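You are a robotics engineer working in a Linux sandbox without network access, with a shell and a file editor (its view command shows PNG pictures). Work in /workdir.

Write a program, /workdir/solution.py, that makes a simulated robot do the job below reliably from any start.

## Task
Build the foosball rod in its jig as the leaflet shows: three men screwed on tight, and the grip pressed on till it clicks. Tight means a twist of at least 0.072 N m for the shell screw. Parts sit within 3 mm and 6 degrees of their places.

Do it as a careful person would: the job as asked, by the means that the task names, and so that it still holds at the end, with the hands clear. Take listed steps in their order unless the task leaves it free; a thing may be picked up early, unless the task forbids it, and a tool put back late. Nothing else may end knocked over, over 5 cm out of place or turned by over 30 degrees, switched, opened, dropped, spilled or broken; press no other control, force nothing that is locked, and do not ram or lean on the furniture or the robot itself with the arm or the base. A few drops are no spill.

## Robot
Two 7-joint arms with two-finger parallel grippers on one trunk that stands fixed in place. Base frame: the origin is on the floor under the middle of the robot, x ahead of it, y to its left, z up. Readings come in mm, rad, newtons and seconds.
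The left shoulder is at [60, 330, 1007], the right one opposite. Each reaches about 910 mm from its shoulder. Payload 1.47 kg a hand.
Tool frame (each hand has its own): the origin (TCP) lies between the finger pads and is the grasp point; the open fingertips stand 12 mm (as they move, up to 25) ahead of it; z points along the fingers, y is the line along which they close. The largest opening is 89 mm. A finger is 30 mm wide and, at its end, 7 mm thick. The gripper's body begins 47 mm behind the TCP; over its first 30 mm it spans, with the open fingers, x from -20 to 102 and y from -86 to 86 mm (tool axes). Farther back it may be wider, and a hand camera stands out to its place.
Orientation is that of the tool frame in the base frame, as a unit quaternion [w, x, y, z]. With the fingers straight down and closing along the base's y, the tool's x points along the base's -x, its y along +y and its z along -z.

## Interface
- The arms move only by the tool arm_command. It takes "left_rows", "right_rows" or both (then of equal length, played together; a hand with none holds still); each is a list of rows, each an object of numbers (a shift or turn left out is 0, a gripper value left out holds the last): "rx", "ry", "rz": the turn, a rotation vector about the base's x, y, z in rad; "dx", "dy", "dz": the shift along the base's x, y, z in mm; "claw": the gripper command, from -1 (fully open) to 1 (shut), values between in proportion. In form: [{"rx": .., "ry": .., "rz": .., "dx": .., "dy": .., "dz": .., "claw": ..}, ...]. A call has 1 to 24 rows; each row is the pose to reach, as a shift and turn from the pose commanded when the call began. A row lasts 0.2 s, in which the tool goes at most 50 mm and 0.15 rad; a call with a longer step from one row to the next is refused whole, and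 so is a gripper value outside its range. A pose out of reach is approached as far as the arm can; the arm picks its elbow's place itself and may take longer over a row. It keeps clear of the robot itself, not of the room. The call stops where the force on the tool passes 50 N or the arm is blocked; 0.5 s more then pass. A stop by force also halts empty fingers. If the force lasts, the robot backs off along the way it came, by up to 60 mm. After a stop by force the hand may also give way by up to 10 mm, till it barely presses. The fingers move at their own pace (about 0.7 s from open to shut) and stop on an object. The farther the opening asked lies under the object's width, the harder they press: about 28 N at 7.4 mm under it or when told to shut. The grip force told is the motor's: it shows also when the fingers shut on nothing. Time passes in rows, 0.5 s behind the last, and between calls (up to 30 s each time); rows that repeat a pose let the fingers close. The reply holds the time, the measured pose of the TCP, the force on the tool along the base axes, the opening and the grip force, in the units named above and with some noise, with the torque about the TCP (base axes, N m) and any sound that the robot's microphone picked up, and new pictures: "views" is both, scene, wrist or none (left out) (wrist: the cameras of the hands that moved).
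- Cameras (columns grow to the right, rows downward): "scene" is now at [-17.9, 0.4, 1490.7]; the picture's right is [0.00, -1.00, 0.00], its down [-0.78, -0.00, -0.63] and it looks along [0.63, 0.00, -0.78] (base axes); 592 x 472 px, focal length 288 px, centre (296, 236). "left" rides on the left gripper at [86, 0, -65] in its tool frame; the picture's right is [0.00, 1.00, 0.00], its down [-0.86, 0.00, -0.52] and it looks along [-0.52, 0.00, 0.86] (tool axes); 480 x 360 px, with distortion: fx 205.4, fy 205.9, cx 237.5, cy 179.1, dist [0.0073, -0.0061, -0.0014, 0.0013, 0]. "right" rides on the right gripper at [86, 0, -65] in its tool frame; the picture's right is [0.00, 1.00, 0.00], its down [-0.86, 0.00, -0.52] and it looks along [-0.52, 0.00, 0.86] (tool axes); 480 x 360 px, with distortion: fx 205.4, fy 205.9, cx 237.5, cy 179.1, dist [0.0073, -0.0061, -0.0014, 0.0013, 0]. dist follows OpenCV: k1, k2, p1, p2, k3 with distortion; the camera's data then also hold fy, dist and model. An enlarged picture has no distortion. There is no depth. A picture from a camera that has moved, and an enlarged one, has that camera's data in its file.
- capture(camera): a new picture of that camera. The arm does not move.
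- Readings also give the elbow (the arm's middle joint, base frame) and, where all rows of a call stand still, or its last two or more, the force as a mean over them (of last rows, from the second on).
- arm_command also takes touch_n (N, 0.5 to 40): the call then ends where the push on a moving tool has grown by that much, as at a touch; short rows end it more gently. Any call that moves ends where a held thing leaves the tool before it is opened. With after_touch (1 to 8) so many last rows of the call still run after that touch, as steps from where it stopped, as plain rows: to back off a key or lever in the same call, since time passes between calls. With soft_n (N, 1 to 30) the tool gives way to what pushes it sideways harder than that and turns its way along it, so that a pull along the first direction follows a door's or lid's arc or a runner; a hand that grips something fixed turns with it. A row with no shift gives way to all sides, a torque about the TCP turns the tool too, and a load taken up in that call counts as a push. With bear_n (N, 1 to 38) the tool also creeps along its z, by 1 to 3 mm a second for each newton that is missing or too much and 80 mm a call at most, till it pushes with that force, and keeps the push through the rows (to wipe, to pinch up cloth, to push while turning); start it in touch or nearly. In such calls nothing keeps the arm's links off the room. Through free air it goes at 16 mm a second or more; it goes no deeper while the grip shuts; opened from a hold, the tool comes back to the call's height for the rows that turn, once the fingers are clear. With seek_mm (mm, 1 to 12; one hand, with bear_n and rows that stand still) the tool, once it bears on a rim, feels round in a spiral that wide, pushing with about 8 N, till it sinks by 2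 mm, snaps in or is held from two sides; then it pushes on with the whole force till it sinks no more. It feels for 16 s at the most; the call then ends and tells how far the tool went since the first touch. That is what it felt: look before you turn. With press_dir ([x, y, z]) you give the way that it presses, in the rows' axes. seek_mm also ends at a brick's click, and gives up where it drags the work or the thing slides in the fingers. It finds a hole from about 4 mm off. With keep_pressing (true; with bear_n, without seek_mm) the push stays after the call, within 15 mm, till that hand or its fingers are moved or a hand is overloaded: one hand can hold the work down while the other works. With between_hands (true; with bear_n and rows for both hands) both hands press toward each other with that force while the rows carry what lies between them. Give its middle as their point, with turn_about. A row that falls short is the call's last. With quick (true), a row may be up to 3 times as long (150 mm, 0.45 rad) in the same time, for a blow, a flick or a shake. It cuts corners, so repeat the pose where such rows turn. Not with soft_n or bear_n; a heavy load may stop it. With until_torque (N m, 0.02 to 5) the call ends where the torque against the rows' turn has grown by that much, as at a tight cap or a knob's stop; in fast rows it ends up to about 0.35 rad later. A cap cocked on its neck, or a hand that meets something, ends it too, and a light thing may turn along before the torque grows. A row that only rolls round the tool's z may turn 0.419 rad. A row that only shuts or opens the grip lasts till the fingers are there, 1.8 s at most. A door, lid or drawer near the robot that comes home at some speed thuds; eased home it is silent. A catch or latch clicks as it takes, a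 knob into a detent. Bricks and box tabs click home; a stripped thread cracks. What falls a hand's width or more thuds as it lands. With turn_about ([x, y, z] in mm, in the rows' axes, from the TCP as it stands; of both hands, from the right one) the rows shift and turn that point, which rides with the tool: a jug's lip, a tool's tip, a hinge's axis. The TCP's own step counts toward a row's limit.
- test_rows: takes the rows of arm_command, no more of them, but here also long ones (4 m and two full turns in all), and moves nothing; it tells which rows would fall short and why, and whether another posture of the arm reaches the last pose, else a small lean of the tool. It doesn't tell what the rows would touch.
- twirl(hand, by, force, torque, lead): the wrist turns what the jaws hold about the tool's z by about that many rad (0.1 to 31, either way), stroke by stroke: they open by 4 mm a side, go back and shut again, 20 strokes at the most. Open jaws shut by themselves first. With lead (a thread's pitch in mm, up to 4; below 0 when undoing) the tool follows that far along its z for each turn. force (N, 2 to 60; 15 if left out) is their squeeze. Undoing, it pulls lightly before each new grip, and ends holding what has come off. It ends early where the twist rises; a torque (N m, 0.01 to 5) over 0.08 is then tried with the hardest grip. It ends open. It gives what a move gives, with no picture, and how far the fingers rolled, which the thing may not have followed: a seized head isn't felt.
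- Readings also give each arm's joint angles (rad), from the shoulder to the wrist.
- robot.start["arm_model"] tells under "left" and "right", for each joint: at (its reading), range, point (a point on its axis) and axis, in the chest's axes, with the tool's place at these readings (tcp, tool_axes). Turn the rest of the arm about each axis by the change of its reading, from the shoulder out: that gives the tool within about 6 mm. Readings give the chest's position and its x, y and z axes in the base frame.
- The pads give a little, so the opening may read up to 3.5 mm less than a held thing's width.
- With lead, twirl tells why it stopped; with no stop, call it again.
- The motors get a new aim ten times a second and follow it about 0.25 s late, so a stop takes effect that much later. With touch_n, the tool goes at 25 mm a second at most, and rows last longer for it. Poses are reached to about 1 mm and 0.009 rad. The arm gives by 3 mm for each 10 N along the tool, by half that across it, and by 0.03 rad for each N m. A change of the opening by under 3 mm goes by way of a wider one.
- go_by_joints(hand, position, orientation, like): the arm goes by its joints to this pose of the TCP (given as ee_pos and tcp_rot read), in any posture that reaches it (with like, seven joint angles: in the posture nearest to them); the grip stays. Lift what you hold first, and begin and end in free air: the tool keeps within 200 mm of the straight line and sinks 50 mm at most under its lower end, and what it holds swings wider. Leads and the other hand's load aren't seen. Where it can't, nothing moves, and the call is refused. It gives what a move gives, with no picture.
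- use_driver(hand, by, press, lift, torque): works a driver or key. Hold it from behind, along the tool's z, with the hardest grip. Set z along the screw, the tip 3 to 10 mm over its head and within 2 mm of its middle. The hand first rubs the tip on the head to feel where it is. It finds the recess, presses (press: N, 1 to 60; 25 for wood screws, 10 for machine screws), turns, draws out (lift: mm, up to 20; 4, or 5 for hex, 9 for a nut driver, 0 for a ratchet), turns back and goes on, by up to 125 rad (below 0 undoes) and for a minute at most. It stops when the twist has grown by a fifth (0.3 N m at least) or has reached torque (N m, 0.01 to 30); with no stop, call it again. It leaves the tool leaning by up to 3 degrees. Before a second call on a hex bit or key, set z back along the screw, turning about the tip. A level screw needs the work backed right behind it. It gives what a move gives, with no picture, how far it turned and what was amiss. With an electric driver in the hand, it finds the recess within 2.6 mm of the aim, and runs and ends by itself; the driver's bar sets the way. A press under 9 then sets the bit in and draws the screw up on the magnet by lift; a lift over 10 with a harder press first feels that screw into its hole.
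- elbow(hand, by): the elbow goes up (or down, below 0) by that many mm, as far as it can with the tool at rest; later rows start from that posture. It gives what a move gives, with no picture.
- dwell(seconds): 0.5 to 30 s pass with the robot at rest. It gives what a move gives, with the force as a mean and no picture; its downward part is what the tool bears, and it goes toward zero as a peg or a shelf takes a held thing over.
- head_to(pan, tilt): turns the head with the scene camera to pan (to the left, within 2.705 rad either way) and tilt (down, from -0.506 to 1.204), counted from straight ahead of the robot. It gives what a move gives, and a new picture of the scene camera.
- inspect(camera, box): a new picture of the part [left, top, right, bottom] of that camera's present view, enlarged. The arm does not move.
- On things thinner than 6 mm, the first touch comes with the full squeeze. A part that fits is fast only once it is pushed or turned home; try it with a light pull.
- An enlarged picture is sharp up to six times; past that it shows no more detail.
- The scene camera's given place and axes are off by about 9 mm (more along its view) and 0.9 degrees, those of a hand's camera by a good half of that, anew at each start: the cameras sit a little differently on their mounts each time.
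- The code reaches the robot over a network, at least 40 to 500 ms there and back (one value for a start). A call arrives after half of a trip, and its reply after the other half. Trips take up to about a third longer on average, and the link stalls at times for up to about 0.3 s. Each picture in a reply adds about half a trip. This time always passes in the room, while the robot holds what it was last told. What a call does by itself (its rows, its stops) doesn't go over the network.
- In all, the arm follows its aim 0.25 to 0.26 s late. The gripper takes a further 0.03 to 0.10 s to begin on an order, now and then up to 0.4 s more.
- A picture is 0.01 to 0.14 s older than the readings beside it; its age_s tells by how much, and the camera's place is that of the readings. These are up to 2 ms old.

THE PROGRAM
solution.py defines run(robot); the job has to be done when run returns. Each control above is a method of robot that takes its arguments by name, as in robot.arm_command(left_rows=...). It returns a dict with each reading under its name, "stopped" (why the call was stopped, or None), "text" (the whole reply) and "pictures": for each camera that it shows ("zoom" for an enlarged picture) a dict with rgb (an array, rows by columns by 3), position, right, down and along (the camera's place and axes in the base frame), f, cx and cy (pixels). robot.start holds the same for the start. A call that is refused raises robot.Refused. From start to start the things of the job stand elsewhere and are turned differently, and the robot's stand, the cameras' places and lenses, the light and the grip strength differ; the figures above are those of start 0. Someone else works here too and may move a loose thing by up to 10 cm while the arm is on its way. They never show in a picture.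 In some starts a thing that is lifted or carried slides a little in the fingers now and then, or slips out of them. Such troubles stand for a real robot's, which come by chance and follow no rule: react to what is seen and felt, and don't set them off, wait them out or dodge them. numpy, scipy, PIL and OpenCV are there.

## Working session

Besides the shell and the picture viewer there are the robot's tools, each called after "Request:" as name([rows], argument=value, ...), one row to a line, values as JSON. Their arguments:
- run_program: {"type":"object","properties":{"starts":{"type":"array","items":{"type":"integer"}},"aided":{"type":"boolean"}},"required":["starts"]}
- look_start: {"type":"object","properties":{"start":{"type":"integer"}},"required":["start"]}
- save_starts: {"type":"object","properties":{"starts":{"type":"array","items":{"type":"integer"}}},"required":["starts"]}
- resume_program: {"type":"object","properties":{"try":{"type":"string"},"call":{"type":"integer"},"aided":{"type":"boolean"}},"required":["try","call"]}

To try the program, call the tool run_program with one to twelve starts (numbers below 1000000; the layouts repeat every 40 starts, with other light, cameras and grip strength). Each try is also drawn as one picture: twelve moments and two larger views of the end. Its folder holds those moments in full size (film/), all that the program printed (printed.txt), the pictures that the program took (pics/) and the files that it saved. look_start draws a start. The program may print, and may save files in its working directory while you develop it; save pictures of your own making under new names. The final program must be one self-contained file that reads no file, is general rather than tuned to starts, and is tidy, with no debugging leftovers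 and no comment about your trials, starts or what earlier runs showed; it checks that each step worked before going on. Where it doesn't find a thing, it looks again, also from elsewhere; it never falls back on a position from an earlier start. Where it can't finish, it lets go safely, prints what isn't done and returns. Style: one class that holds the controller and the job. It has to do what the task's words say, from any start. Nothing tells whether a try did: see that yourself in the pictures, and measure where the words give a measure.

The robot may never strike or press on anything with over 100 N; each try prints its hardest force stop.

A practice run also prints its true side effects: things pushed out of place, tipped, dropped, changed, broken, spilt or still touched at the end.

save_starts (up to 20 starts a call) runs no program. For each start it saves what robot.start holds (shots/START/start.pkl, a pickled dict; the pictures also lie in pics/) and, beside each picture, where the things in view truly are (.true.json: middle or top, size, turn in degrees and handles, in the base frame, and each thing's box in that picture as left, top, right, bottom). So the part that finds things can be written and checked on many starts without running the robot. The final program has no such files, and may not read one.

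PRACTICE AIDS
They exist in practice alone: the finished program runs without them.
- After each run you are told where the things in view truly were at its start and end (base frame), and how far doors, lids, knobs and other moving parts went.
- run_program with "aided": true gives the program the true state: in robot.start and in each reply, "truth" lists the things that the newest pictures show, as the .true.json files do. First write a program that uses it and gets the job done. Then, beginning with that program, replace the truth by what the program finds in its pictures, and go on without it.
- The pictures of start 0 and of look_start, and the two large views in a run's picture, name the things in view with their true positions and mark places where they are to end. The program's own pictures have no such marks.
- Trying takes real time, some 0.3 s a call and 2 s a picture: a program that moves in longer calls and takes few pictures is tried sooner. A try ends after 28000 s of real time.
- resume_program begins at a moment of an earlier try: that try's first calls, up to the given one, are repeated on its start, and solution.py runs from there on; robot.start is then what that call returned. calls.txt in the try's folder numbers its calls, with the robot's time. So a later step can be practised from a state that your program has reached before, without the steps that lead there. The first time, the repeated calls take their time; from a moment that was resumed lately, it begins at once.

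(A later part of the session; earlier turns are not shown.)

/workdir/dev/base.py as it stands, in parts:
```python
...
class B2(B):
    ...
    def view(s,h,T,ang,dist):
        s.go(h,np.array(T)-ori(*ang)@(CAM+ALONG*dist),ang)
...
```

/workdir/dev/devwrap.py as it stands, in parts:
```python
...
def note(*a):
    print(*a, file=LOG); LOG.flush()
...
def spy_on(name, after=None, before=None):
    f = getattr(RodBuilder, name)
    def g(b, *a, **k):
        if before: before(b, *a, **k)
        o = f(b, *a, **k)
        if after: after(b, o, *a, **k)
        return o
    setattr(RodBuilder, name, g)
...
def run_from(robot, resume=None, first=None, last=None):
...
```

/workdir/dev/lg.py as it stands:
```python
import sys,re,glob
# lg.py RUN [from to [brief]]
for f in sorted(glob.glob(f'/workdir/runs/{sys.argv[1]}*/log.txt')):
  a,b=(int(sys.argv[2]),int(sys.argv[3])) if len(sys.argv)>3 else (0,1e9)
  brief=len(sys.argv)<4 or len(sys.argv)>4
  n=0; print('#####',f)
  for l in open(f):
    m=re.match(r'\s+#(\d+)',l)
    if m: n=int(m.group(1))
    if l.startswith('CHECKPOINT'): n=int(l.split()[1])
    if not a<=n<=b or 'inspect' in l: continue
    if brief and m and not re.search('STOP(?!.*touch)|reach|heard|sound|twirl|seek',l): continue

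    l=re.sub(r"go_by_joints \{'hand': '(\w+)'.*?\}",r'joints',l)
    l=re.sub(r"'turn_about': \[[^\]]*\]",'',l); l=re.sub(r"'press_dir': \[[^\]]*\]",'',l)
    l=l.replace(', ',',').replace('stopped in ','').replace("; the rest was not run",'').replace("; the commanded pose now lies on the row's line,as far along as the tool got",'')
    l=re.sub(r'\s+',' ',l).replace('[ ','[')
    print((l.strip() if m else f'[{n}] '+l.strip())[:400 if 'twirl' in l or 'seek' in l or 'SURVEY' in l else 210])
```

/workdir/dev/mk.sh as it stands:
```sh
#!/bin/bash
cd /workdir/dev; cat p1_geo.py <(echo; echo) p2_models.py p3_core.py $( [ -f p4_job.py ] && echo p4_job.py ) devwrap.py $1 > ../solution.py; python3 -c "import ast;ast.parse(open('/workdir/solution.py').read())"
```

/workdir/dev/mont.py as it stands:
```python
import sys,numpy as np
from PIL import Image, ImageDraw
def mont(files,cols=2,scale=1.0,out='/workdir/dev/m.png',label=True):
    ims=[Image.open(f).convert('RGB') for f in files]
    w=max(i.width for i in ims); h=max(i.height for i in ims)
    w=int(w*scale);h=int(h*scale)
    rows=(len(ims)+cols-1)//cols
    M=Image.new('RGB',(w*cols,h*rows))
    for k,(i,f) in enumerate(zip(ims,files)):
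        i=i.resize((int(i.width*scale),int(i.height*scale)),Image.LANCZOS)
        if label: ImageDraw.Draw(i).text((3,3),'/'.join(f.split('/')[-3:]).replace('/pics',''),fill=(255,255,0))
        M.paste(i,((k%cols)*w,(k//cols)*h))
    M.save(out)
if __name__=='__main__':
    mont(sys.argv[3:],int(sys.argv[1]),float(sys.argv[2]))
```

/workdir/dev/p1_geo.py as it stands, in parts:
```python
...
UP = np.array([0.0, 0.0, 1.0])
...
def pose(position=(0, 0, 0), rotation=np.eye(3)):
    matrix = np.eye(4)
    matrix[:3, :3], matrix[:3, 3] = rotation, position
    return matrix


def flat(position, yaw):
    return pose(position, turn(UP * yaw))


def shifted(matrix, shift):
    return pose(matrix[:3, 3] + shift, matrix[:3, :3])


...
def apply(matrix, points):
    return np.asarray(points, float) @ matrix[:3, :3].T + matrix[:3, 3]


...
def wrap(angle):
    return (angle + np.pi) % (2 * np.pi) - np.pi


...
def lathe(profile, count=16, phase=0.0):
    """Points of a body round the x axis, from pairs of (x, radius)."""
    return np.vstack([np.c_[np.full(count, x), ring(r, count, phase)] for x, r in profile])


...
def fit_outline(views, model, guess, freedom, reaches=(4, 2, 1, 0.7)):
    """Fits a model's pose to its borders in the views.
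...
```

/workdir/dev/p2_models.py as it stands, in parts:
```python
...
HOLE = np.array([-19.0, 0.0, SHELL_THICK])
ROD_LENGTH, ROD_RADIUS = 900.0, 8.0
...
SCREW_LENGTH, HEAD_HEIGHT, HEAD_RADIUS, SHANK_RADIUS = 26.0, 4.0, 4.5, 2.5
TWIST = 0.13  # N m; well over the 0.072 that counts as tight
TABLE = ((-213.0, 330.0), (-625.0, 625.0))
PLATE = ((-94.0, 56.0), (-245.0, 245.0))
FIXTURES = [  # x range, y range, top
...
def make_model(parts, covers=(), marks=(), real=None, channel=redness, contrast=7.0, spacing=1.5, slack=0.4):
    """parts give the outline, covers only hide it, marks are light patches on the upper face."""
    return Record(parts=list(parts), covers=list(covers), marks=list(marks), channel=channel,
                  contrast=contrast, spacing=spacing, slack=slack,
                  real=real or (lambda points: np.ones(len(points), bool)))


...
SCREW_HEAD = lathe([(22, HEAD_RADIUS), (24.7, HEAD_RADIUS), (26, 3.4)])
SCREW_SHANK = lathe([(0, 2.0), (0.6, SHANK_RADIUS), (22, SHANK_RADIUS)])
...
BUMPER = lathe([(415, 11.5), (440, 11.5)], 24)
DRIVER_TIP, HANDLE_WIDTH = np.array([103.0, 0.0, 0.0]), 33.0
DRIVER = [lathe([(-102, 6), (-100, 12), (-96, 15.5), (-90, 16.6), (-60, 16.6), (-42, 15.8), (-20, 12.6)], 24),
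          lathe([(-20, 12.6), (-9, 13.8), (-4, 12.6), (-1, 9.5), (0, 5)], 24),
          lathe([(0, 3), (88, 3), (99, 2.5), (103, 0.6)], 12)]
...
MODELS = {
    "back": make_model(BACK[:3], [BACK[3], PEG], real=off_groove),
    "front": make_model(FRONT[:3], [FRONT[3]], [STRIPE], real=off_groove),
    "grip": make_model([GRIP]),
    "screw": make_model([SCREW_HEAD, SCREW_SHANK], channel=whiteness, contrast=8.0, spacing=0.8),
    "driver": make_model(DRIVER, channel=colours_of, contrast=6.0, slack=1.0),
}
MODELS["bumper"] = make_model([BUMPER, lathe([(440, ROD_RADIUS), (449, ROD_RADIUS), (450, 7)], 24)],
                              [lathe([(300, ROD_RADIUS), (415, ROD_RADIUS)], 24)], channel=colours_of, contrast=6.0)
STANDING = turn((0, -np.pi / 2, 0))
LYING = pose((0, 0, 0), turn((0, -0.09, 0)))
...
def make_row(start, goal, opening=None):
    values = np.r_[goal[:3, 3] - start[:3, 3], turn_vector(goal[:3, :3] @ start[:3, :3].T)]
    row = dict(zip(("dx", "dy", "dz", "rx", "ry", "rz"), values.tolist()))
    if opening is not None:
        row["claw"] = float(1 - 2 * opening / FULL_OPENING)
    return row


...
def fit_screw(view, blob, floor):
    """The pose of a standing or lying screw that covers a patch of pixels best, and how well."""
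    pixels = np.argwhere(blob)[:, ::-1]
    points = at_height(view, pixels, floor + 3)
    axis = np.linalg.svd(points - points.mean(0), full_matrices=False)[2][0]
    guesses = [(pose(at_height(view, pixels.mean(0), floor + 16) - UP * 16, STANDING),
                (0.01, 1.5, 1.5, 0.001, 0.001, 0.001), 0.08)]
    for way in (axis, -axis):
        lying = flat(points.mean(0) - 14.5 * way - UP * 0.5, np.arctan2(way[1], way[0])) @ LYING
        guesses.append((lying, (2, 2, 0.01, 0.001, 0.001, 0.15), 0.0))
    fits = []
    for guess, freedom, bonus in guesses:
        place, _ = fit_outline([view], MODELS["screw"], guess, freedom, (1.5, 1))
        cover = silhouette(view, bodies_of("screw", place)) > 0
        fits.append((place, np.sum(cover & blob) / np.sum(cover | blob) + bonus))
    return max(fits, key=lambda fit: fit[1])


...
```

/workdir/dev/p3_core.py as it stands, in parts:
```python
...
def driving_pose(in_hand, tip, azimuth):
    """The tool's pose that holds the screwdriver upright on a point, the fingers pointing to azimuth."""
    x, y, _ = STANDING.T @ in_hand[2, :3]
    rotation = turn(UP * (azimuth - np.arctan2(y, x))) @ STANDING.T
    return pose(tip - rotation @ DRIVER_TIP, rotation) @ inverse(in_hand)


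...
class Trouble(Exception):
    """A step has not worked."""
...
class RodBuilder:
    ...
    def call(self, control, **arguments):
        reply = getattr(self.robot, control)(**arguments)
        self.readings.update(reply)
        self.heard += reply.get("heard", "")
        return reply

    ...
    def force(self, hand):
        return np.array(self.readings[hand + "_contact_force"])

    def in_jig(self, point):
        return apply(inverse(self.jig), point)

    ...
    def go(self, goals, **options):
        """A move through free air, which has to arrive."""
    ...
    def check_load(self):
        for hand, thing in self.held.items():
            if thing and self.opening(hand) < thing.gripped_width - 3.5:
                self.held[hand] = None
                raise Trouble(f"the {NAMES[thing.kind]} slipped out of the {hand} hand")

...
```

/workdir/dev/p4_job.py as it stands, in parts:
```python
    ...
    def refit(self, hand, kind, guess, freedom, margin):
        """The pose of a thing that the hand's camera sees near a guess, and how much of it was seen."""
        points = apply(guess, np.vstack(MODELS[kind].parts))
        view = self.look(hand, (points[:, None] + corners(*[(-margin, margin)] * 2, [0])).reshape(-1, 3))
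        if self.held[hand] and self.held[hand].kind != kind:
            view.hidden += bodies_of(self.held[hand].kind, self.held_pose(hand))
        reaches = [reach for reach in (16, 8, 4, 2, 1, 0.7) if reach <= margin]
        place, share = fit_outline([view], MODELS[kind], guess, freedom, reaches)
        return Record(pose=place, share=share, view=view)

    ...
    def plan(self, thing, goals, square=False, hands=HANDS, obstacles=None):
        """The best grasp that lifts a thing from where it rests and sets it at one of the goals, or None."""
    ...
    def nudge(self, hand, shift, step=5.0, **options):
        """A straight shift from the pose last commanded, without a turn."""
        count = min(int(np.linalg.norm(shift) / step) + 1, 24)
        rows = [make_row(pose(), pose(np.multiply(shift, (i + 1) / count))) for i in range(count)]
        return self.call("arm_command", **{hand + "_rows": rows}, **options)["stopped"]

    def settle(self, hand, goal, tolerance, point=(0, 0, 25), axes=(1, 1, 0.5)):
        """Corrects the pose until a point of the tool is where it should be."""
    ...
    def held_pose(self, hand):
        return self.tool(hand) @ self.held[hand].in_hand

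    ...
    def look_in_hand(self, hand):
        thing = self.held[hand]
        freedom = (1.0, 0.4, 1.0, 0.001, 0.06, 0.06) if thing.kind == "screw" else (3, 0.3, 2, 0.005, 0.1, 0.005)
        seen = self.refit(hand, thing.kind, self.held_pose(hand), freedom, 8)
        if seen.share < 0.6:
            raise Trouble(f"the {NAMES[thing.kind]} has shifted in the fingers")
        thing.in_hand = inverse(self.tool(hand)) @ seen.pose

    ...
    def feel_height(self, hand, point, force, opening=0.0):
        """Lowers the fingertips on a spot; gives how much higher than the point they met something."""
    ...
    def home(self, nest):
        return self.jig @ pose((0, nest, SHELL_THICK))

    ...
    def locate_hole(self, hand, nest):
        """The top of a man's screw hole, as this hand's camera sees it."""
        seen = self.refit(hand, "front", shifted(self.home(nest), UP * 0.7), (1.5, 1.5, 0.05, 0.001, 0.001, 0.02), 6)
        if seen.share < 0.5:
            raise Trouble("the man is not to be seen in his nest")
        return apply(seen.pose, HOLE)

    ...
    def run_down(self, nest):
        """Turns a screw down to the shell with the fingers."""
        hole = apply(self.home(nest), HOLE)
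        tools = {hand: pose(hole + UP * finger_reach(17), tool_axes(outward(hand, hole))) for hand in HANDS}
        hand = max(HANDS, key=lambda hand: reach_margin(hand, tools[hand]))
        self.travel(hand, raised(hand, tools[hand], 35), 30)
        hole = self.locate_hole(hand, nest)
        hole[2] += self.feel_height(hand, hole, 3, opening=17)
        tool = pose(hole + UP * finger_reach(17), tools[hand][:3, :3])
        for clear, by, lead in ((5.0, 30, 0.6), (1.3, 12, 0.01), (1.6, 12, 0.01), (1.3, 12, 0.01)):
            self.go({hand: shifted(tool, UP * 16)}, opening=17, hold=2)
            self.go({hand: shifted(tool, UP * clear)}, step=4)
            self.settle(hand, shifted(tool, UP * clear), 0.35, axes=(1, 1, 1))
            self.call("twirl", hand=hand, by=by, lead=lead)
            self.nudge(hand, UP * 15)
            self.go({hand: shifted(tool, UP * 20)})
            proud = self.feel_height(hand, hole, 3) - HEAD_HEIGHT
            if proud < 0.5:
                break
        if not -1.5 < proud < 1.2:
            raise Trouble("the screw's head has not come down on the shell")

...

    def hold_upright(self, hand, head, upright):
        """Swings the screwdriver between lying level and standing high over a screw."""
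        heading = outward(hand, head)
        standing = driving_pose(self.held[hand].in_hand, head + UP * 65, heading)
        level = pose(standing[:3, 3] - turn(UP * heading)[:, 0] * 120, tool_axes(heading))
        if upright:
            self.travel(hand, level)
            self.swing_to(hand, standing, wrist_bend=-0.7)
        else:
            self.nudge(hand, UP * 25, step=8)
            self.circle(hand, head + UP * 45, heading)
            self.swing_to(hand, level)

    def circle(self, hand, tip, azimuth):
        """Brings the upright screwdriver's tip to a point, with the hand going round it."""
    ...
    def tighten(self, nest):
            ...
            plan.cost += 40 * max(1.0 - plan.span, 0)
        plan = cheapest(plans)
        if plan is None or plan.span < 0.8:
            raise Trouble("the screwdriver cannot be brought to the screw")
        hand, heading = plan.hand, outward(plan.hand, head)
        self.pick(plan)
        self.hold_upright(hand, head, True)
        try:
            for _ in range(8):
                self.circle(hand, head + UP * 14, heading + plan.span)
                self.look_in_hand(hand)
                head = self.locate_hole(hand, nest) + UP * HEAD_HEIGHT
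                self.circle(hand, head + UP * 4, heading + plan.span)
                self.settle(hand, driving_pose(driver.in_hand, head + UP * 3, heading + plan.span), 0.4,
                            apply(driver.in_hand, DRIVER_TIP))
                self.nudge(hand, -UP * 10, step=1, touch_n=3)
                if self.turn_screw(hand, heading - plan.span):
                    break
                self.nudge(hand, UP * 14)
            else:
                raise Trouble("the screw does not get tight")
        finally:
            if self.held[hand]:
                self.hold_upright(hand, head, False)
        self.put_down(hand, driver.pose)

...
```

View /workdir/dev/m.png

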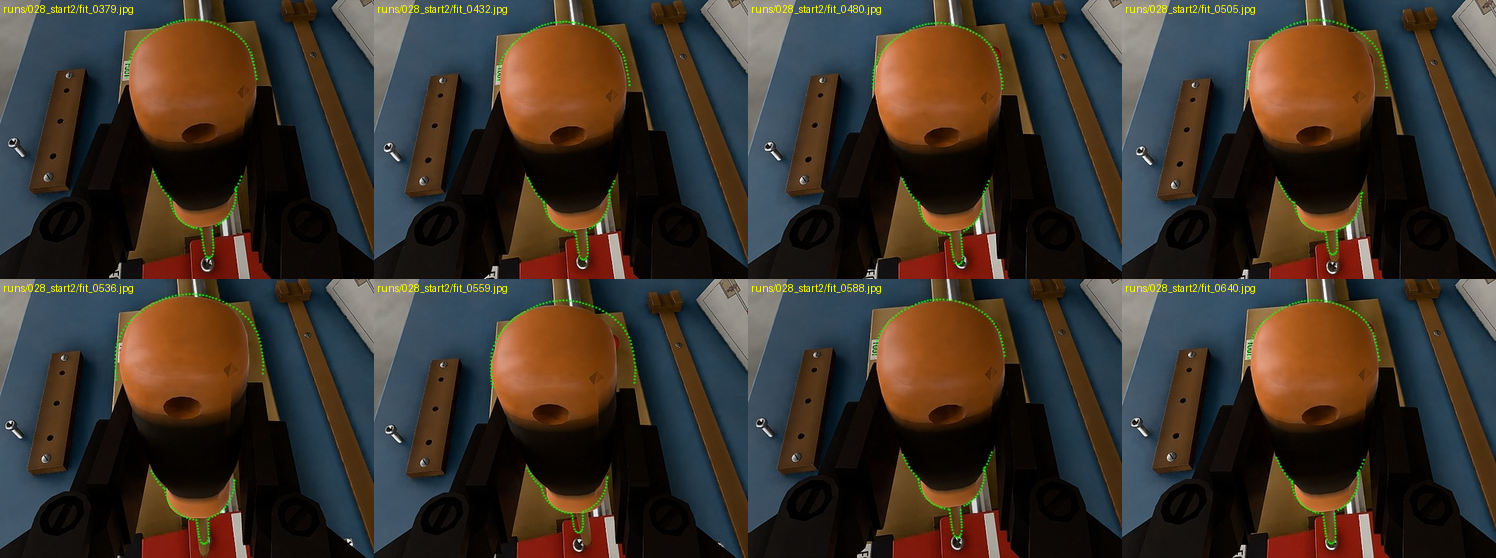

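```bash
cd /workdir/dev; python3 - <<'E'
import re
s=open('p2_models.py').read()
s=s.replace('''    "screw": make_model([SCREW_HEAD, SCREW_SHANK], channel=whiteness, contrast=8.0, spacing=0.8),
    "driver": make_model(DRIVER, channel=colours_of, contrast=6.0, slack=1.0),
}
MODELS["bumper"] = make_model([BUMPER, lathe([(440, ROD_RADIUS), (449, ROD_RADIUS), (450, 7)], 24)],
                              [lathe([(300, ROD_RADIUS), (415, ROD_RADIUS)], 24)], channel=colours_of, contrast=6.0)
''','''    "far screw": make_model([SCREW_HEAD, SCREW_SHANK], channel=whiteness, contrast=8.0, spacing=0.8),
    "screw": make_model([SCREW_HEAD, SCREW_SHANK], channel=colours_of, contrast=8.0, spacing=0.8),
    "shank": make_model([SCREW_SHANK], [SCREW_HEAD], channel=colours_of, contrast=8.0, spacing=0.8),
    "driver": make_model(DRIVER, channel=colours_of, contrast=6.0, slack=1.0),
    "blade": make_model(DRIVER[1:], DRIVER[:1], channel=colours_of, contrast=6.0, slack=0.7),
    "bumper": make_model([BUMPER, lathe([(440, ROD_RADIUS), (449, ROD_RADIUS), (450, 7)], 24)],
                         [lathe([(300, ROD_RADIUS), (415, ROD_RADIUS)], 24)], channel=colours_of, contrast=6.0),
}
IN_HAND = {  # the model that shows how a thing sits in the fingers, and how far it may have moved there
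    "screw": ("shank", (0.5, 0.6, 0.8, 0.001, 0.03, 0.03)),
    "driver": ("blade", (0.7, 0.8, 2.0, 0.001, 0.04, 0.02)),
    **{kind: (kind, (3, 0.3, 2, 0.005, 0.1, 0.005)) for kind in ("back", "front", "grip")},
}
''')
s=s.replace('fit_outline([view], MODELS["screw"], guess, freedom, (1.5, 1))','fit_outline([view], MODELS["far screw"], guess, freedom, (1.5, 1))')
open('p2_models.py','w').write(s)

s=open('p4_job.py').read()
s=s.replace('''        if self.held[hand] and self.held[hand].kind != kind:
            view.hidden''','''        if self.held[hand] and IN_HAND[self.held[hand].kind][0] != kind:
            view.hidden''')
s=s.replace('''        freedom = (1.0, 0.4, 1.0, 0.001, 0.06, 0.06) if thing.kind == "screw" else (3, 0.3, 2, 0.005, 0.1, 0.005)
        seen = self.refit(hand, thing.kind, self.held_pose(hand), freedom, 8)
''','''        model, freedom = IN_HAND[thing.kind]
        seen = self.refit(hand, model, self.held_pose(hand), freedom, 8)
''')
a=s.index('        for clear, by, lead in'); b=s.index('    def hold_upright')
s=s[:a]+'''        for index, (clear, by, lead) in enumerate([(5.0, 18.8, 0.6), (3.0, 18.8, 0.5)] + [(1.5, 9.0, 0.01)] * 4):
            self.go({hand: shifted(tool, UP * 16)}, opening=17, hold=2)
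            self.go({hand: shifted(tool, UP * clear)}, step=4)
            self.settle(hand, shifted(tool, UP * clear), 0.6, axes=(0.7, 0.7, 1))
            seated = self.call("twirl", hand=hand, by=by, lead=lead)["stopped"]
            self.nudge(hand, UP * 15)
            self.go({hand: shifted(tool, UP * 20)})
            if seated or index >= 2:
                proud = self.feel_height(hand, hole, 3) - HEAD_HEIGHT
                if proud < 0.7:
                    break
        if not -1.5 < proud < 1.2:
            raise Trouble("the screw's head has not come down on the shell")

    def twist_felt(self, hand):
        """The torque that the screw puts up against the screwdriver; a high one is read several times."""
        values = []
        while True:
            arm = (apply(self.held_pose(hand), DRIVER_TIP) - self.tool(hand)[:3, 3]) / 1000
            values.append(self.readings[hand + "_ft_torque"][2] - np.cross(arm, self.force(hand))[2])
            if len(values) == 6 or np.mean(values) < 0.4 * TWIST:
                return np.mean(values)
            self.call("dwell", seconds=0.5)

    def turn_driver(self, hand, angle):
        """Circles clockwise round the screwdriver's tip while pressing it into the screw."""
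        angles = np.linspace(0, angle, int(abs(angle) / 0.04) + 2)[1:]
        self.call("arm_command", **{hand + "_rows": [make_row(pose(), flat((0, 0, 0), -a)) for a in angles]},
                  bear_n=10, press_dir=[0, 0, -1], keep_pressing=True,
                  turn_about=(apply(self.held_pose(hand), DRIVER_TIP) - self.tool(hand)[:3, 3]).tolist())
        self.check_load()

    def sweep(self, hand, last):
        """Turns the screw until the fingers point to an azimuth; tells whether it became tight on the way."""
        twist = 0.0
        while twist < TWIST:
            tool = self.tool(hand)
            left = wrap(np.arctan2(tool[1, 2], tool[0, 2]) - last)
            if left < 0.08:
                break
            self.turn_driver(hand, min(left, 0.3 if twist < 0.7 * TWIST else 0.2))
            twist = self.twist_felt(hand)
        if twist > 0.4 * TWIST:
            self.turn_driver(hand, -min(twist / WIND_UP, 0.35))
        return twist >= TWIST

    def set_driver(self, hand, nest, azimuth):
        """Sets the screwdriver's tip into the screw's recess."""
        driver, head = self.held[hand], apply(self.home(nest), HOLE) + UP * HEAD_HEIGHT
        for _ in range(3):
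            self.circle(hand, head + UP * 12, azimuth)
            self.look_in_hand(hand)
            head = self.locate_hole(hand, nest) + UP * HEAD_HEIGHT
            self.circle(hand, head + UP * 5, azimuth)
            self.settle(hand, driving_pose(driver.in_hand, head + UP * 4, azimuth), 0.5, apply(driver.in_hand, DRIVER_TIP))
            self.nudge(hand, -UP * 14, step=1, touch_n=3)
            early = apply(self.held_pose(hand), DRIVER_TIP)[2] - head[2]
            if abs(early) < 2.2:
                return
            driver.in_hand = driver.in_hand @ pose((early * (1 if early > 0 else 0.5), 0, 0))
            self.nudge(hand, UP * 10)
        raise Trouble("the screwdriver's tip does not find the screw")

    def draw_driver(self, hand):
        """Lifts the tip out of the recess, easing it where it sticks."""
        for _ in range(4):
            self.nudge(hand, UP * max(self.force(hand)[2], 0) * 0.12)
            if not self.nudge(hand, UP * 12, step=1.5, touch_n=2.5):
                return
            self.turn_driver(hand, -0.08)
        raise Trouble("the screwdriver sticks in the screw")

'''+s[b:]
a=s.index('            for _ in range(8):\n                self.circle(hand, head + UP * 14'); b=s.index('            else:\n                raise Trouble("the screw does not get tight")')
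s=s[:a]+'''            for _ in range(14):
                self.set_driver(hand, nest, heading + plan.span)
                tight = self.sweep(hand, heading - plan.span)
                self.draw_driver(hand)
                if tight:
                    break
'''+s[b:]
open('p4_job.py','w').write(s)
s=open('p2_models.py').read()
s=s.replace('''TWIST = 0.13  # N m; well over the 0.072 that counts as tight
''','''TWIST = 0.13  # N m; well over the 0.072 that counts as tight
WIND_UP = 0.6  # N m for each rad that the hand gives while the screw stands still
''')
open('p2_models.py','w').write(s)
s=open('devwrap.py').read()
s+='''spy_on('set_driver', lambda b, o, hand, nest, az: note('SET tip', b.in_jig(apply(b.held_pose(hand), DRIVER_TIP))))
'''
open('devwrap.py','w').write(s)
E
cat > x11.py <<'E'
def run(robot):
    run_from(robot, ('028_start2', 364), first='tightening the middle screw')
E
./mk.sh x11.py
```

```text
(no output)
```

Request:
resume_program(try="028_start2", call=364)

```text
start 2: the program ran to its end; ended at 1253 s after 420 calls; force stops 0; side effects: none; picture: runs/030_start2/film.png
truly, at the start (base frame, mm): foosball man back shell middle [520.0, 176.0, 749.0], turned -88.0 degrees; foosball man front shell middle [498.0, -425.0, 746.0], turned 111.0 degrees; foosball man back shell middle [525.0, 234.0, 749.0], turned -90.0 degrees; foosball man front shell middle [517.0, -523.0, 746.0], turned 95.0 degrees; foosball man back shell middle [520.0, 333.0, 749.0], turned 165.0 degrees; foosball man front shell middle [544.0, -645.0, 746.0], turned -108.0 degrees; spare foosball rod middle [764.0, -130.0, 760.0], turned -180.0 degrees; shell screw middle [452.0, -46.0, 753.0], turned -68.0 degrees; shell screw middle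 [462.0, -14.0, 753.0], turned 54.0 degrees; shell screw middle [727.0, -141.0, 753.0], turned 114.0 degrees; rod grip middle [696.0, -493.0, 756.0], turned -6.0 degrees; cross screwdriver middle [482.0, -206.0, 755.0], turned 94.0 degrees
truly, at the end (base frame, mm): foosball man back shell middle [626.0, -130.0, 767.0], turned -90.0 degrees; foosball man front shell middle [626.0, -131.0, 777.0], turned -91.0 degrees; foosball man back shell middle [626.0, -320.0, 767.0], turned -90.0 degrees; foosball man front shell middle [626.0, 60.0, 777.0], turned -90.0 degrees; foosball man back shell middle [626.0, 60.0, 767.0], turned -90.0 degrees; foosball man front shell middle [626.0, -319.0, 777.0], turned -90.0 degrees; spare foosball rod middle [643.0, -130.0, 771.0], turned 180.0 degrees; shell screw middle [624.0, -130.0, 775.0], turned 156.0 degrees; shell screw middle [727.0, -141.0, 753.0], turned 114.0 degrees; rod grip middle [714.0, -522.0, 756.0], turned -21.0 degrees
tightening the middle screw: the screwdriver sticks in the screw
tightening the middle screw: the screwdriver sticks in the screw
tightening the middle screw: the screwdriver has shifted in the fingers
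tightening the middle screw: the screwdriver sticks in the screw
tightening the middle screw: the screwdriver has shifted in the fingers
Not done: tightening the middle screw; inserting the left screw; running down the left screw; tightening the left screw; inserting the right screw; running down the right screw; tightening the right screw; the grip
```

```bash
cd /workdir; python3 dev/lg.py 030 364 470 | sed -E 's/ q\[[^]]*\]//; s/ w3[0-9.]+ g[0-9.]+//' | cut -c1-170 | head -130
```

```text
##### /workdir/runs/030_start2/log.txt
[364] CHECKPOINT 364 == tightening the middle screw (real 2 s)
[364] PICK driver right 1.1 at [-160. -113. -2.] to [-162. -75. -5.]
#365 t579 rx2 [624.0,-127.2,882.8] F[-0.4,-0.6,-0.3] T[-0.01,-0.02,0.0] w0.0 g22.6
#366 t582 joints rx0 [485.4,-265.7,885.8] F[-0.1,0.3,-0.1] T[-0.01,0.02,-0.03] w0.0 g22.7
#367 t583 rx4 [484.4,-263.7,817.9] F[-0.4,-0.8,0.1] T[0.0,0.0,0.01] w46.7 g0.1
[368] FIT driver 0.87 moved [-2.06 -1.22 -0.64] [0 -2 9] in jig [-160.6 -76.9 -5.5]
#369 t584 rx2 [487.1,-267.8,787.9] F[-0.7,-0.4,-0.2] T[0.04,-0.04,-0.01] w46.7 g0.1
#370 t586 {'touch_n': 4} rx4 [487.0,-267.3,771.7] F[0.3,0.2,0.4] T[0.05,-0.01,-0.02] w46.7 g0.0
#371 t586 rx2 [485.8,-266.3,769.6] F[-0.3,-0.3,0.5] T[-0.05,0.02,0.01] w46.7 g0.2
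#372 t588 rx2 [486.7,-266.3,769.6] F[-0.2,0.3,0.5] T[0.0,0.03,-0.03] w46.7 g0.1
#373 t589 rx2 [486.8,-267.3,768.6] F[-0.1,-0.2,0.1] T[0.01,-0.01,0.0] w46.7 g0.1
#374 t590 rx1 [487.1,-267.2,768.9] F[1.0,0.2,0.2] T[-0.04,0.0,-0.03]
#375 t591 rx3 [486.4,-266.4,793.2] F[-0.3,0.2,-1.1] T[-0.05,0.01,-0.01]
#376 t592 rx1 [485.5,-267.5,818.7] F[-0.5,0.1,-0.7] T[-0.03,-0.02,0.02]
#377 t595 rx16 [501.1,-173.6,1016.5] F[-0.7,-0.3,-0.6] T[0.04,-0.04,-0.01]
#378 t599 joints rx0 [612.4,-134.0,1016.6] F[0.3,-0.3,-0.4] T[0.03,-0.01,0.01]
#379 t602 rx14 [622.8,-141.9,963.9] F[-0.2,-0.7,0.0] T[-0.02,0.0,0.03]
[380] FIT blade 0.89 moved [-0.03 1.24 -1.24] [0 0 9] in jig [-17.4 1. 144.2]
[381] FIT front 0.78 moved [0.02 0.05 0. ] [0 0 8] in jig [0. 0.1 13.1]
#382 t604 rx4 [622.6,-143.3,957.4] F[-0.3,-1.0,-0.8] T[-0.04,0.01,0.03]
#383 t605 rx2 [621.4,-143.1,957.0] F[-0.6,-0.6,-1.1] T[-0.06,0.03,0.0]
#384 t606 rx2 [622.3,-143.3,956.3] F[0.0,0.3,-0.9] T[-0.04,0.0,-0.01]
#385 t608 {'touch_n': 3} rx15 [621.6,-143.0,952.2] F[1.4,0.1,1.3] T[0.02,-0.12,0.01] STOP:row 7 (right hand): touch
[385] SET tip [-18.7 0.26 29.5 ]
#386 t610 {'bear_n': 10,,'keep_pressing': True,} rx8 [618.2,-141.2,951.8] F[2.2,1.0,9.7] T[0.25,-0.36,0.0]
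[386] TWIST 0.021 tip [-17.5 1.19 29.17] az 1.14
#387 t612 {'bear_n': 10,,'keep_pressing': True,} rx8 [615.5,-138.6,951.0] F[-1.0,-0.8,9.6] T[-0.11,-0.1,0.0]
[387] TWIST -0.001 tip [-16.75 0.32 28.33] az 0.84
#388 t614 {'bear_n': 10,,'keep_pressing': True,} rx8 [612.6,-135.1,950.8] F[0.5,-0.8,9.4] T[-0.2,0.0,0.03]
[388] TWIST 0.044 tip [-16.45 -0.25 28.19] az 0.54
#389 t617 {'bear_n': 10,,'keep_pressing': True,} rx8 [611.8,-131.8,950.8] F[-0.9,-2.8,10.1] T[-0.36,-0.01,-0.02]
[389] TWIST 0.02 tip [-16.47 -1.03 28.18] az 0.24
#390 t619 {'bear_n': 10,,'keep_pressing': True,} rx8 [612.3,-127.7,950.9] F[-0.7,-2.4,10.3] T[-0.44,-0.04,-0.04]
[390] TWIST -0.003 tip [-16.43 -1.39 28.27] az -0.06
#391 t621 {'bear_n': 10,,'keep_pressing': True,} rx8 [612.7,-124.5,950.8] F[-1.9,-1.3,9.3] T[-0.46,0.14,-0.05]
[391] TWIST -0.019 tip [-17.16 -2.26 28.21] az -0.36
#392 t623 {'bear_n': 10,,'keep_pressing': True,} rx8 [615.6,-120.6,950.8] F[-1.6,-2.1,8.0] T[-0.55,0.21,-0.04]
[392] TWIST -0.001 tip [-17.54 -2.54 28.22] az -0.67
#393 t624 {'bear_n': 10,,'keep_pressing': True,} rx3 [616.4,-119.3,950.8] F[-3.2,-3.2,9.5] T[-0.61,0.34,-0.09]
[393] TWIST -0.02 tip [-17.73 -2.61 28.27] az -0.76
#394 t625 rx1 [616.2,-119.7,950.8] F[-2.7,-2.3,8.4] T[-0.53,0.3,-0.05]
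#395 t627 {'touch_n': 2.5} rx9 [616.8,-119.8,951.0] F[-0.4,-2.4,-0.6] T[-0.33,0.04,0.02] STOP:row 6 (right hand): touch
#396 t628 {'bear_n': 10,,'keep_pressing': True,} rx3 [616.3,-120.0,950.6] F[-2.3,-3.2,9.0] T[-0.57,0.22,-0.03]
#397 t629 rx1 [617.1,-120.1,950.8] F[-2.4,-2.6,8.3] T[-0.49,0.27,-0.04]
#398 t631 {'touch_n': 2.5} rx9 [616.6,-119.6,951.0] F[0.4,-1.4,0.2] T[-0.26,0.03,-0.02] STOP:row 6 (right hand): touch
#399 t632 {'bear_n': 10,,'keep_pressing': True,} rx3 [614.8,-119.7,950.8] F[-4.0,-2.6,10.1] T[-0.45,0.32,-0.01]
#400 t633 rx1 [614.6,-119.9,950.8] F[-1.7,-2.0,7.6] T[-0.43,0.26,-0.07]
#401 t635 {'touch_n': 2.5} rx9 [615.6,-119.5,952.6] F[-0.9,-0.6,2.4] T[-0.22,0.16,-0.02] STOP:row 7 (right hand): touch
#402 t636 {'bear_n': 10,,'keep_pressing': True,} rx3 [614.2,-120.1,950.6] F[-2.0,-3.3,8.3] T[-0.5,0.34,-0.1]
#403 t637 rx1 [614.7,-120.2,950.6] F[-2.1,-2.9,7.4] T[-0.49,0.37,-0.05]
#404 t639 {'touch_n': 2.5} rx9 [614.7,-118.0,953.8] F[-0.5,0.1,4.2] T[-0.04,0.09,0.01] STOP:row 6 (right hand): touch
#405 t640 {'bear_n': 10,,'keep_pressing': True,} rx3 [614.7,-118.5,950.9] F[-1.2,-0.4,5.2] T[-0.07,0.03,0.01]
#406 t641 rx4 [613.5,-118.9,972.0] F[0.0,-0.2,-1.3] T[0.02,0.03,0.03]
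#407 t644 rx11 [611.0,-134.7,996.3] F[-0.3,-0.8,-0.8] T[0.01,0.01,-0.02]
#408 t647 joints rx0 [498.0,-173.2,1017.3] F[-0.6,0.9,-0.3] T[-0.04,-0.02,-0.01]
[408] TROUBLE tightening the middle screw: the screwdriver sticks in the screw
#409 t651 rx16 [486.5,-269.0,818.4] F[0.3,-0.4,-0.7] T[-0.01,-0.01,-0.03]
#410 t653 rx4 [488.7,-265.7,782.6] F[-0.4,0.1,-1.8] T[-0.05,-0.01,0.01]
#411 t655 {'touch_n': 2.5} rx7 [489.5,-265.4,769.3] F[-0.5,0.0,-0.2] T[-0.01,-0.02,0.02] STOP:row 7 (right hand): touch
#412 t656 rx1 [489.5,-265.4,769.3] F[0.2,0.2,0.1] T[0.01,0.0,-0.01] w40.9 g0.0
#413 t658 rx5 [488.8,-264.8,814.9] F[-0.8,-0.4,0.2] T[0.02,0.01,-0.01] w40.9 g0.1
#414 t658 rx2 [489.3,-264.7,864.9] F[-0.2,-0.8,-0.8] T[-0.03,0.04,-0.01] w40.9 g0.1
#415 t661 joints rx0 [301.0,-560.0,1059.9] F[-0.8,0.4,-0.3] T[0.0,0.03,0.0] w40.9 g0.1
[418] SURVEY [('driver',-157,-111,0.96),('grip',72,-392,1.0),('screw',-181,116,0.83),('screw',86,-12,0.68)] 7529
[418] PICK driver right 1.1 at [-157. -111. -2.] to [-160. -73. -5.]
#419 t665 joints rx0 [487.1,-264.4,866.0] F[-1.2,0.2,-0.8] T[0.02,-0.01,-0.01] w40.9 g0.0
#420 t666 rx3 [486.8,-262.6,820.4] F[0.1,-0.1,-0.1] T[-0.01,-0.02,-0.05] w47.2 g0.0
[421] FIT driver 0.86 moved [-2.25 -1.47 -0.64] [0 -2 9] in jig [-158.2 -75.5 -5.4]
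#422 t668 rx2 [489.5,-264.1,786.9] F[0.7,-0.6,0.2] T[0.05,0.0,-0.03] w47.2 g0.1
#423 t669 rx2 [489.0,-264.9,788.0] F[0.0,0.1,-0.1] T[0.01,-0.03,-0.02] w47.2 g0.2
#424 t671 {'touch_n': 4} rx4 [489.8,-267.9,771.3] F[0.2,0.2,0.2] T[0.01,-0.02,0.01] w47.2 g0.1
#425 t672 rx2 [488.9,-265.7,769.2] F[0.1,0.3,-0.6] T[0.02,-0.02,0.02] w47.2 g0.1
#426 t673 rx1 [488.9,-265.8,769.2] F[0.9,-0.2,0.2] T[-0.04,0.04,0.01]
#427 t674 rx3 [488.7,-265.4,793.6] F[0.1,0.4,-0.4] T[-0.06,0.0,-0.01]
#428 t675 rx1 [489.1,-264.2,818.7] F[1.0,0.5,-1.6] T[-0.04,0.01,-0.01]
#429 t679 rx16 [500.2,-173.7,1017.3] F[-0.2,0.0,-0.5] T[-0.02,-0.07,-0.03]
#430 t682 joints rx0 [612.3,-133.7,1016.4] F[0.8,-0.1,-1.3] T[0.03,0.02,0.01]
#431 t685 rx14 [624.0,-141.8,963.7] F[0.9,0.8,-1.3] T[0.01,0.02,-0.01]
[432] FIT blade 0.93 moved [-0.04 0.49 -1.49] [0 -3 4] in jig [-16.6 1.7 144. ]
[433] FIT front 0.82 moved [0.54 0.65 0. ] [0 0 11] in jig [0.5 0.6 13.1]
#434 t687 rx4 [622.1,-143.0,958.0] F[-1.2,0.5,-1.0] T[0.02,0.02,0.02]
#435 t688 rx2 [622.1,-143.0,956.7] F[-0.2,0.4,-0.6] T[-0.03,0.02,-0.02]
#436 t689 rx2 [622.1,-143.1,956.8] F[0.2,0.4,-1.4] T[-0.03,0.02,-0.01]
#437 t691 {'touch_n': 3} rx15 [622.4,-143.4,951.9] F[-0.1,-0.6,1.4] T[0.0,-0.08,-0.03] STOP:row 7 (right hand): touch
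[437] SET tip [-18.26 0.04 29.16]
#438 t693 {'bear_n': 10,,'keep_pressing': True,} rx8 [617.8,-142.0,950.6] F[-0.3,-0.2,8.0] T[0.0,0.01,0.02]
[438] TWIST 0.018 tip [-17.27 0.95 27.99] az 1.14
#439 t696 {'bear_n': 10,,'keep_pressing': True,} rx8 [615.5,-139.1,950.6] F[-0.3,-0.1,9.7] T[-0.01,-0.08,-0.01]
[439] TWIST -0.012 tip [-16.39 0.82 27.96] az 0.84
#440 t698 {'bear_n': 10,,'keep_pressing': True,} rx8 [612.6,-135.6,950.4] F[-1.1,-0.9,9.0] T[-0.11,-0.02,0.0]
[440] TWIST 0.006 tip [-16.1 0.42 27.81] az 0.54
#441 t700 {'bear_n': 10,,'keep_pressing': True,} rx8 [611.7,-131.9,950.4] F[0.3,-2.2,9.2] T[-0.32,-0.07,-0.05]
[441] TWIST -0.015 tip [-15.78 -0.46 27.81] az 0.24
#442 t702 {'bear_n': 10,,'keep_pressing': True,} rx8 [610.9,-128.4,950.3] F[-0.2,-2.0,9.3] T[-0.45,0.01,-0.05]
[442] TWIST -0.018 tip [-16.29 -1.23 27.75] az -0.07
#443 t704 {'bear_n': 10,,'keep_pressing': True,} rx8 [612.4,-123.1,950.4] F[-1.3,-2.6,9.2] T[-0.42,0.11,-0.04]
[443] TWIST 0.006 tip [-16.79 -1.47 27.84] az -0.37
#444 t707 {'bear_n': 10,,'keep_pressing': True,} rx8 [615.7,-119.9,950.2] F[-3.0,-2.0,10.4] T[-0.5,0.23,-0.04]
[444] TWIST 0.015 tip [-17.09 -1.84 27.59] az -0.67
#445 t708 {'bear_n': 10,,'keep_pressing': True,} rx3 [616.3,-117.8,950.2] F[-2.3,-1.8,8.4] T[-0.58,0.24,-0.07]
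[445] TWIST -0.021 tip [-16.99 -1.76 27.72] az -0.76
#446 t709 rx1 [616.1,-117.9,950.2] F[-2.2,-2.2,9.0] T[-0.51,0.29,-0.02]
#447 t710 {'touch_n': 2.5} rx9 [616.6,-118.2,950.4] F[-0.6,-2.3,1.0] T[-0.3,0.01,-0.02] STOP:row 6 (right hand): touch
#448 t712 {'bear_n': 10,,'keep_pressing': True,} rx3 [615.4,-118.6,950.1] F[-1.5,-1.8,10.4] T[-0.4,0.34,-0.09]
#449 t712 rx1 [615.1,-118.6,950.1] F[-1.6,-2.9,8.0] T[-0.42,0.17,-0.04]
#450 t714 {'touch_n': 2.5} rx9 [615.7,-117.1,953.4] F[-0.1,1.6,3.5] T[0.05,0.1,-0.09] STOP:row 7 (right hand): touch
#451 t716 {'bear_n': 10,,'keep_pressing': True,} rx3 [615.5,-118.4,953.5] F[-1.8,-0.5,7.2] T[-0.09,0.15,-0.04]
#452 t716 rx1 [615.5,-118.4,953.5] F[-1.4,-0.4,7.6] T[-0.08,0.18,-0.02]
#453 t719 {'touch_n': 2.5} rx9 [614.4,-120.2,960.4] F[0.1,0.3,-0.3] T[0.02,0.01,0.0]
#454 t724 rx24 [622.5,-141.7,962.1] F[0.3,-0.1,0.0] T[-0.05,0.02,0.05]
[455] FIT blade 0.84 moved [0.01 0.47 0.14] [0 -9 4] in jig [-17.9 1.9 142.4]
[456] FIT front 0.79 moved [0.66 0.77 0. ] [0 0 10] in jig [0.7 0.8 13.1]
#457 t726 rx4 [622.5,-143.9,957.3] F[0.4,0.1,-1.3] T[0.01,0.0,0.04]
#458 t727 rx2 [623.4,-143.9,957.4] F[-0.4,0.1,-1.6] T[-0.01,0.0,0.02]
#459 t728 rx2 [622.2,-143.8,956.1] F[0.2,-0.6,-1.0] T[-0.02,0.0,0.0]
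#460 t729 rx2 [623.5,-143.8,955.7] F[0.2,-0.4,-1.2] T[-0.07,0.03,0.01]
#461 t731 {'touch_n': 3} rx15 [623.2,-143.7,951.1] F[-0.5,-0.4,0.1] T[-0.02,0.02,0.03] STOP:row 8 (right hand): touch
[461] SET tip [-18.22 0.17 28.46]
#462 t733 {'bear_n': 10,,'keep_pressing': True,} rx8 [619.6,-141.3,950.8] F[-0.3,-1.9,9.9] T[-0.11,0.04,0.04]
[462] TWIST 0.052 tip [-15.01 2.91 28.4 ] az 1.15
#463 t736 {'bear_n': 10,,'keep_pressing': True,} rx8 [616.7,-139.2,949.6] F[-0.3,-0.7,8.6] T[-0.07,-0.11,0.02]
[463] TWIST 0.025 tip [-13.85 1.86 27.21] az 0.84
#464 t738 {'bear_n': 10,,'keep_pressing': True,} rx8 [614.6,-135.9,949.6] F[0.7,-1.4,8.1] T[-0.28,-0.1,-0.02]
[464] TWIST 0.007 tip [-12.91 0.84 27.22] az 0.54
#465 t740 {'bear_n': 10,,'keep_pressing': True,} rx8 [612.2,-131.8,949.6] F[0.0,-3.3,8.0] T[-0.52,-0.23,-0.06]
[465] TWIST -0.001 tip [-13.1 -0.61 27.3 ] az 0.23
#466 t742 {'bear_n': 10,,'keep_pressing': True,} rx8 [612.6,-127.5,949.3] F[0.7,-3.2,10.2] T[-0.6,-0.04,-0.05]
[466] TWIST 0.002 tip [-13.34 -1.14 26.96] az -0.07
#467 t744 {'bear_n': 10,,'keep_pressing': True,} rx8 [614.3,-123.2,949.3] F[-1.7,-3.6,8.9] T[-0.63,0.11,-0.03]
```

```bash
cd /workdir; python3 dev/lg.py 030 460 800 b | grep -v "FIT front\|PICK\|SURVEY" | awk '/TWIST/{printf "%s/%s ", $3, $NF; next}{print ""; print}' | grep -v '^$' | cut -c1-250; ls runs/030_start2/ | grep jpg | tr '\n' ' '
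```

```text
##### /workdir/runs/030_start2/log.txt
[461] SET tip [-18.22 0.17 28.46]
0.052/1.15 0.025/0.84 0.007/0.54 -0.001/0.23 0.002/-0.07 0.035/-0.36 0.015/-0.67 0.02/-0.76 
[484] TROUBLE tightening the middle screw: the screwdriver sticks in the screw
[497] FIT driver 0.83 moved [-2.29 -1.18 -0.6 ] [0 -2 9] in jig [-159. -77.1 -5.4]
[508] FIT blade 0.85 moved [-0.06 0.55 -1.15] [0 -32 5] in jig [-18. 1.4 143.8]
[515] SET tip [-17.54 0.19 31.03]
0.013/1.14 0.016/0.84 -0.047/0.54 -0.002/0.24 0.03/-0.06 -0.006/-0.36 -0.045/-0.66 -0.05/-0.75 
[528] FIT blade 0.77 moved [0.08 0.13 0.84] [0 -36 4] in jig [-19.8 -0.5 143.1]
[535] FIT blade 0.72 moved [0.04 0.06 0.37] [0 -1 -1] in jig [-18.8 0.1 144.4]
[539] SET tip [-19.43 0.87 27.55]
-0.023/1.15 0.022/0.85 0.012/0.55 -0.008/0.25 -0.054/-0.06 -0.038/-0.35 0.037/-0.66 0.015/-0.76 
[555] FIT blade 0.70 moved [0.04 -0.35 -0.22] [0 5 -1] in jig [-19.2 0.5 143.5]
[559] SET tip [-17.93 1.05 27.51]
0.018/1.15 0.043/0.84 0.023/0.54 -0.016/0.24 0.017/-0.06 0.006/-0.35 0.004/-0.66 -0.006/-0.75 
[571] FIT blade 0.75 moved [0.07 0.2 -0.04] [0 -3 0] in jig [-19.4 0.3 143.6]
[579] FIT blade 0.78 moved [-0.01 -0.12 0.36] [0 5 -1] in jig [-18.1 -0.8 144.4]
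[586] SET tip [-17.12 0.2 28.45]
0.022/1.14 0.044/0.84 -0.021/0.54 0.011/0.24 -0.01/-0.06 0.019/-0.36 -0.004/-0.66 0.048/-0.76 
[599] FIT blade 0.83 moved [0.01 -0.1 0. ] [0 -3 -3] in jig [-18.5 0.4 143.9]
[603] SET tip [-17.35 0.57 28.01]
-0.002/1.15 0.014/0.84 0.023/0.54 -0.001/0.24 -0.01/-0.06 0.011/-0.36 0.043/-0.66 0.024/-0.76 
[615] FIT blade 0.79 moved [0.04 0.07 -0.85] [0 18 -3] in jig [-18.8 0.7 144.1]
[623] FIT blade 0.81 moved [0.01 0.09 -0.52] [0 -7 2] in jig [-17.7 1.3 144.3]
[627] SET tip [-17.59 0.25 29.46]
0.005/1.14 0.004/0.84 0.001/0.54 0.036/0.24 0.033/-0.07 -0.002/-0.36 -0.032/-0.66 0.012/-0.77 
[639] FIT blade 0.67 moved [0.02 -0.23 0.77] [0 -60 -41] in jig [-20.5 -1.3 144. ]
[646] FIT blade 0.51 moved [-0.04 1.63 -0.65] [0 -1 27] in jig [-16.9 0.4 144.2]
[649] TROUBLE tightening the middle screw: the screwdriver has shifted in the fingers
[662] FIT driver 0.83 moved [-2.18 -1.38 -0.56] [0 -2 8] in jig [-160.5 -76.4 -5.4]
[674] FIT blade 0.72 moved [-0.02 0.01 -0.82] [0 -61 -61] in jig [-18.9 0.9 143.7]
[685] FIT blade 0.60 moved [-0.09 1.16 -0.3 ] [0 37 58] in jig [-17.7 0.5 145.1]
[693] FIT blade 0.79 moved [0.02 -0.47 -0.48] [0 20 4] in jig [-18.9 0.6 144.5]
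[697] SET tip [-18.4 0.65 27.47]
-0.023/1.14 0.038/0.84 0.043/0.54 0.033/0.23 -0.008/-0.07 0.047/-0.37 -0.015/-0.67 -0.041/-0.76 
[721] TROUBLE tightening the middle screw: the screwdriver sticks in the screw
[734] FIT driver 0.84 moved [-2.11 -1.24 -0.63] [0 -2 8] in jig [-162.8 -78.3 -5.4]
[745] FIT blade 0.85 moved [-0.01 0.57 -1.09] [0 -46 6] in jig [-18.1 1.1 143.2]
[752] FIT blade 0.71 moved [0.04 0.12 0.65] [0 -53 -2] in jig [-17.5 0.3 144.8]
[758] SET tip [-17.92 1.07 27.5 ]
-0.015/1.15 -0.04/0.85 0.027/0.55 -0.015/0.25 0.037/-0.05 0.001/-0.35 0.05/-0.65 -0.003/-0.76 
[774] FIT blade 0.51 moved [-0.05 0.37 -0.64] [0 -8 -12] in jig [-19.8 2.2 143.1]
[777] TROUBLE tightening the middle screw: the screwdriver has shifted in the fingers
[784] TROUBLE Not done: tightening the middle screw; inserting the left screw; running down the left screw; tightening the left screw; inserting the right screw; running down the right screw; tightening the rig
fit_0368.jpg fit_0380.jpg fit_0381.jpg fit_0421.jpg fit_0432.jpg fit_0433.jpg fit_0455.jpg fit_0456.jpg fit_0497.jpg fit_0508.jpg fit_0509.jpg fit_0528.jpg fit_0529.jpg fit_0535.jpg fit_0536.jpg fit_0555.jpg fit_0556.jpg fit_0571.jpg fit_0572.jpg fit_0579.jpg fit_0580.jpg fit_0599.jpg fit_0600.jpg fit_0615.jpg fit_0616.jpg fit_0623.jpg fit_0624.jpg fit_0639.jpg fit_0640.jpg fit_0646.jpg fit_0662.jpg fit_0674.jpg fit_0675.jpg fit_0685.jpg fit_0686.jpg fit_0693.jpg fit_0694.jpg fit_0734.jpg fit_0745.jpg fit_0746.jpg fit_0752.jpg fit_0753.jpg fit_0774.jpg 
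```

```bash
cd /workdir; python3 dev/mont.py 4 0.78 runs/030_start2/fit_{0380,0381,0508,0528,0555,0599,0639,0646,0674,0693,0752,0753}.jpg
```

```text
(no output)
```

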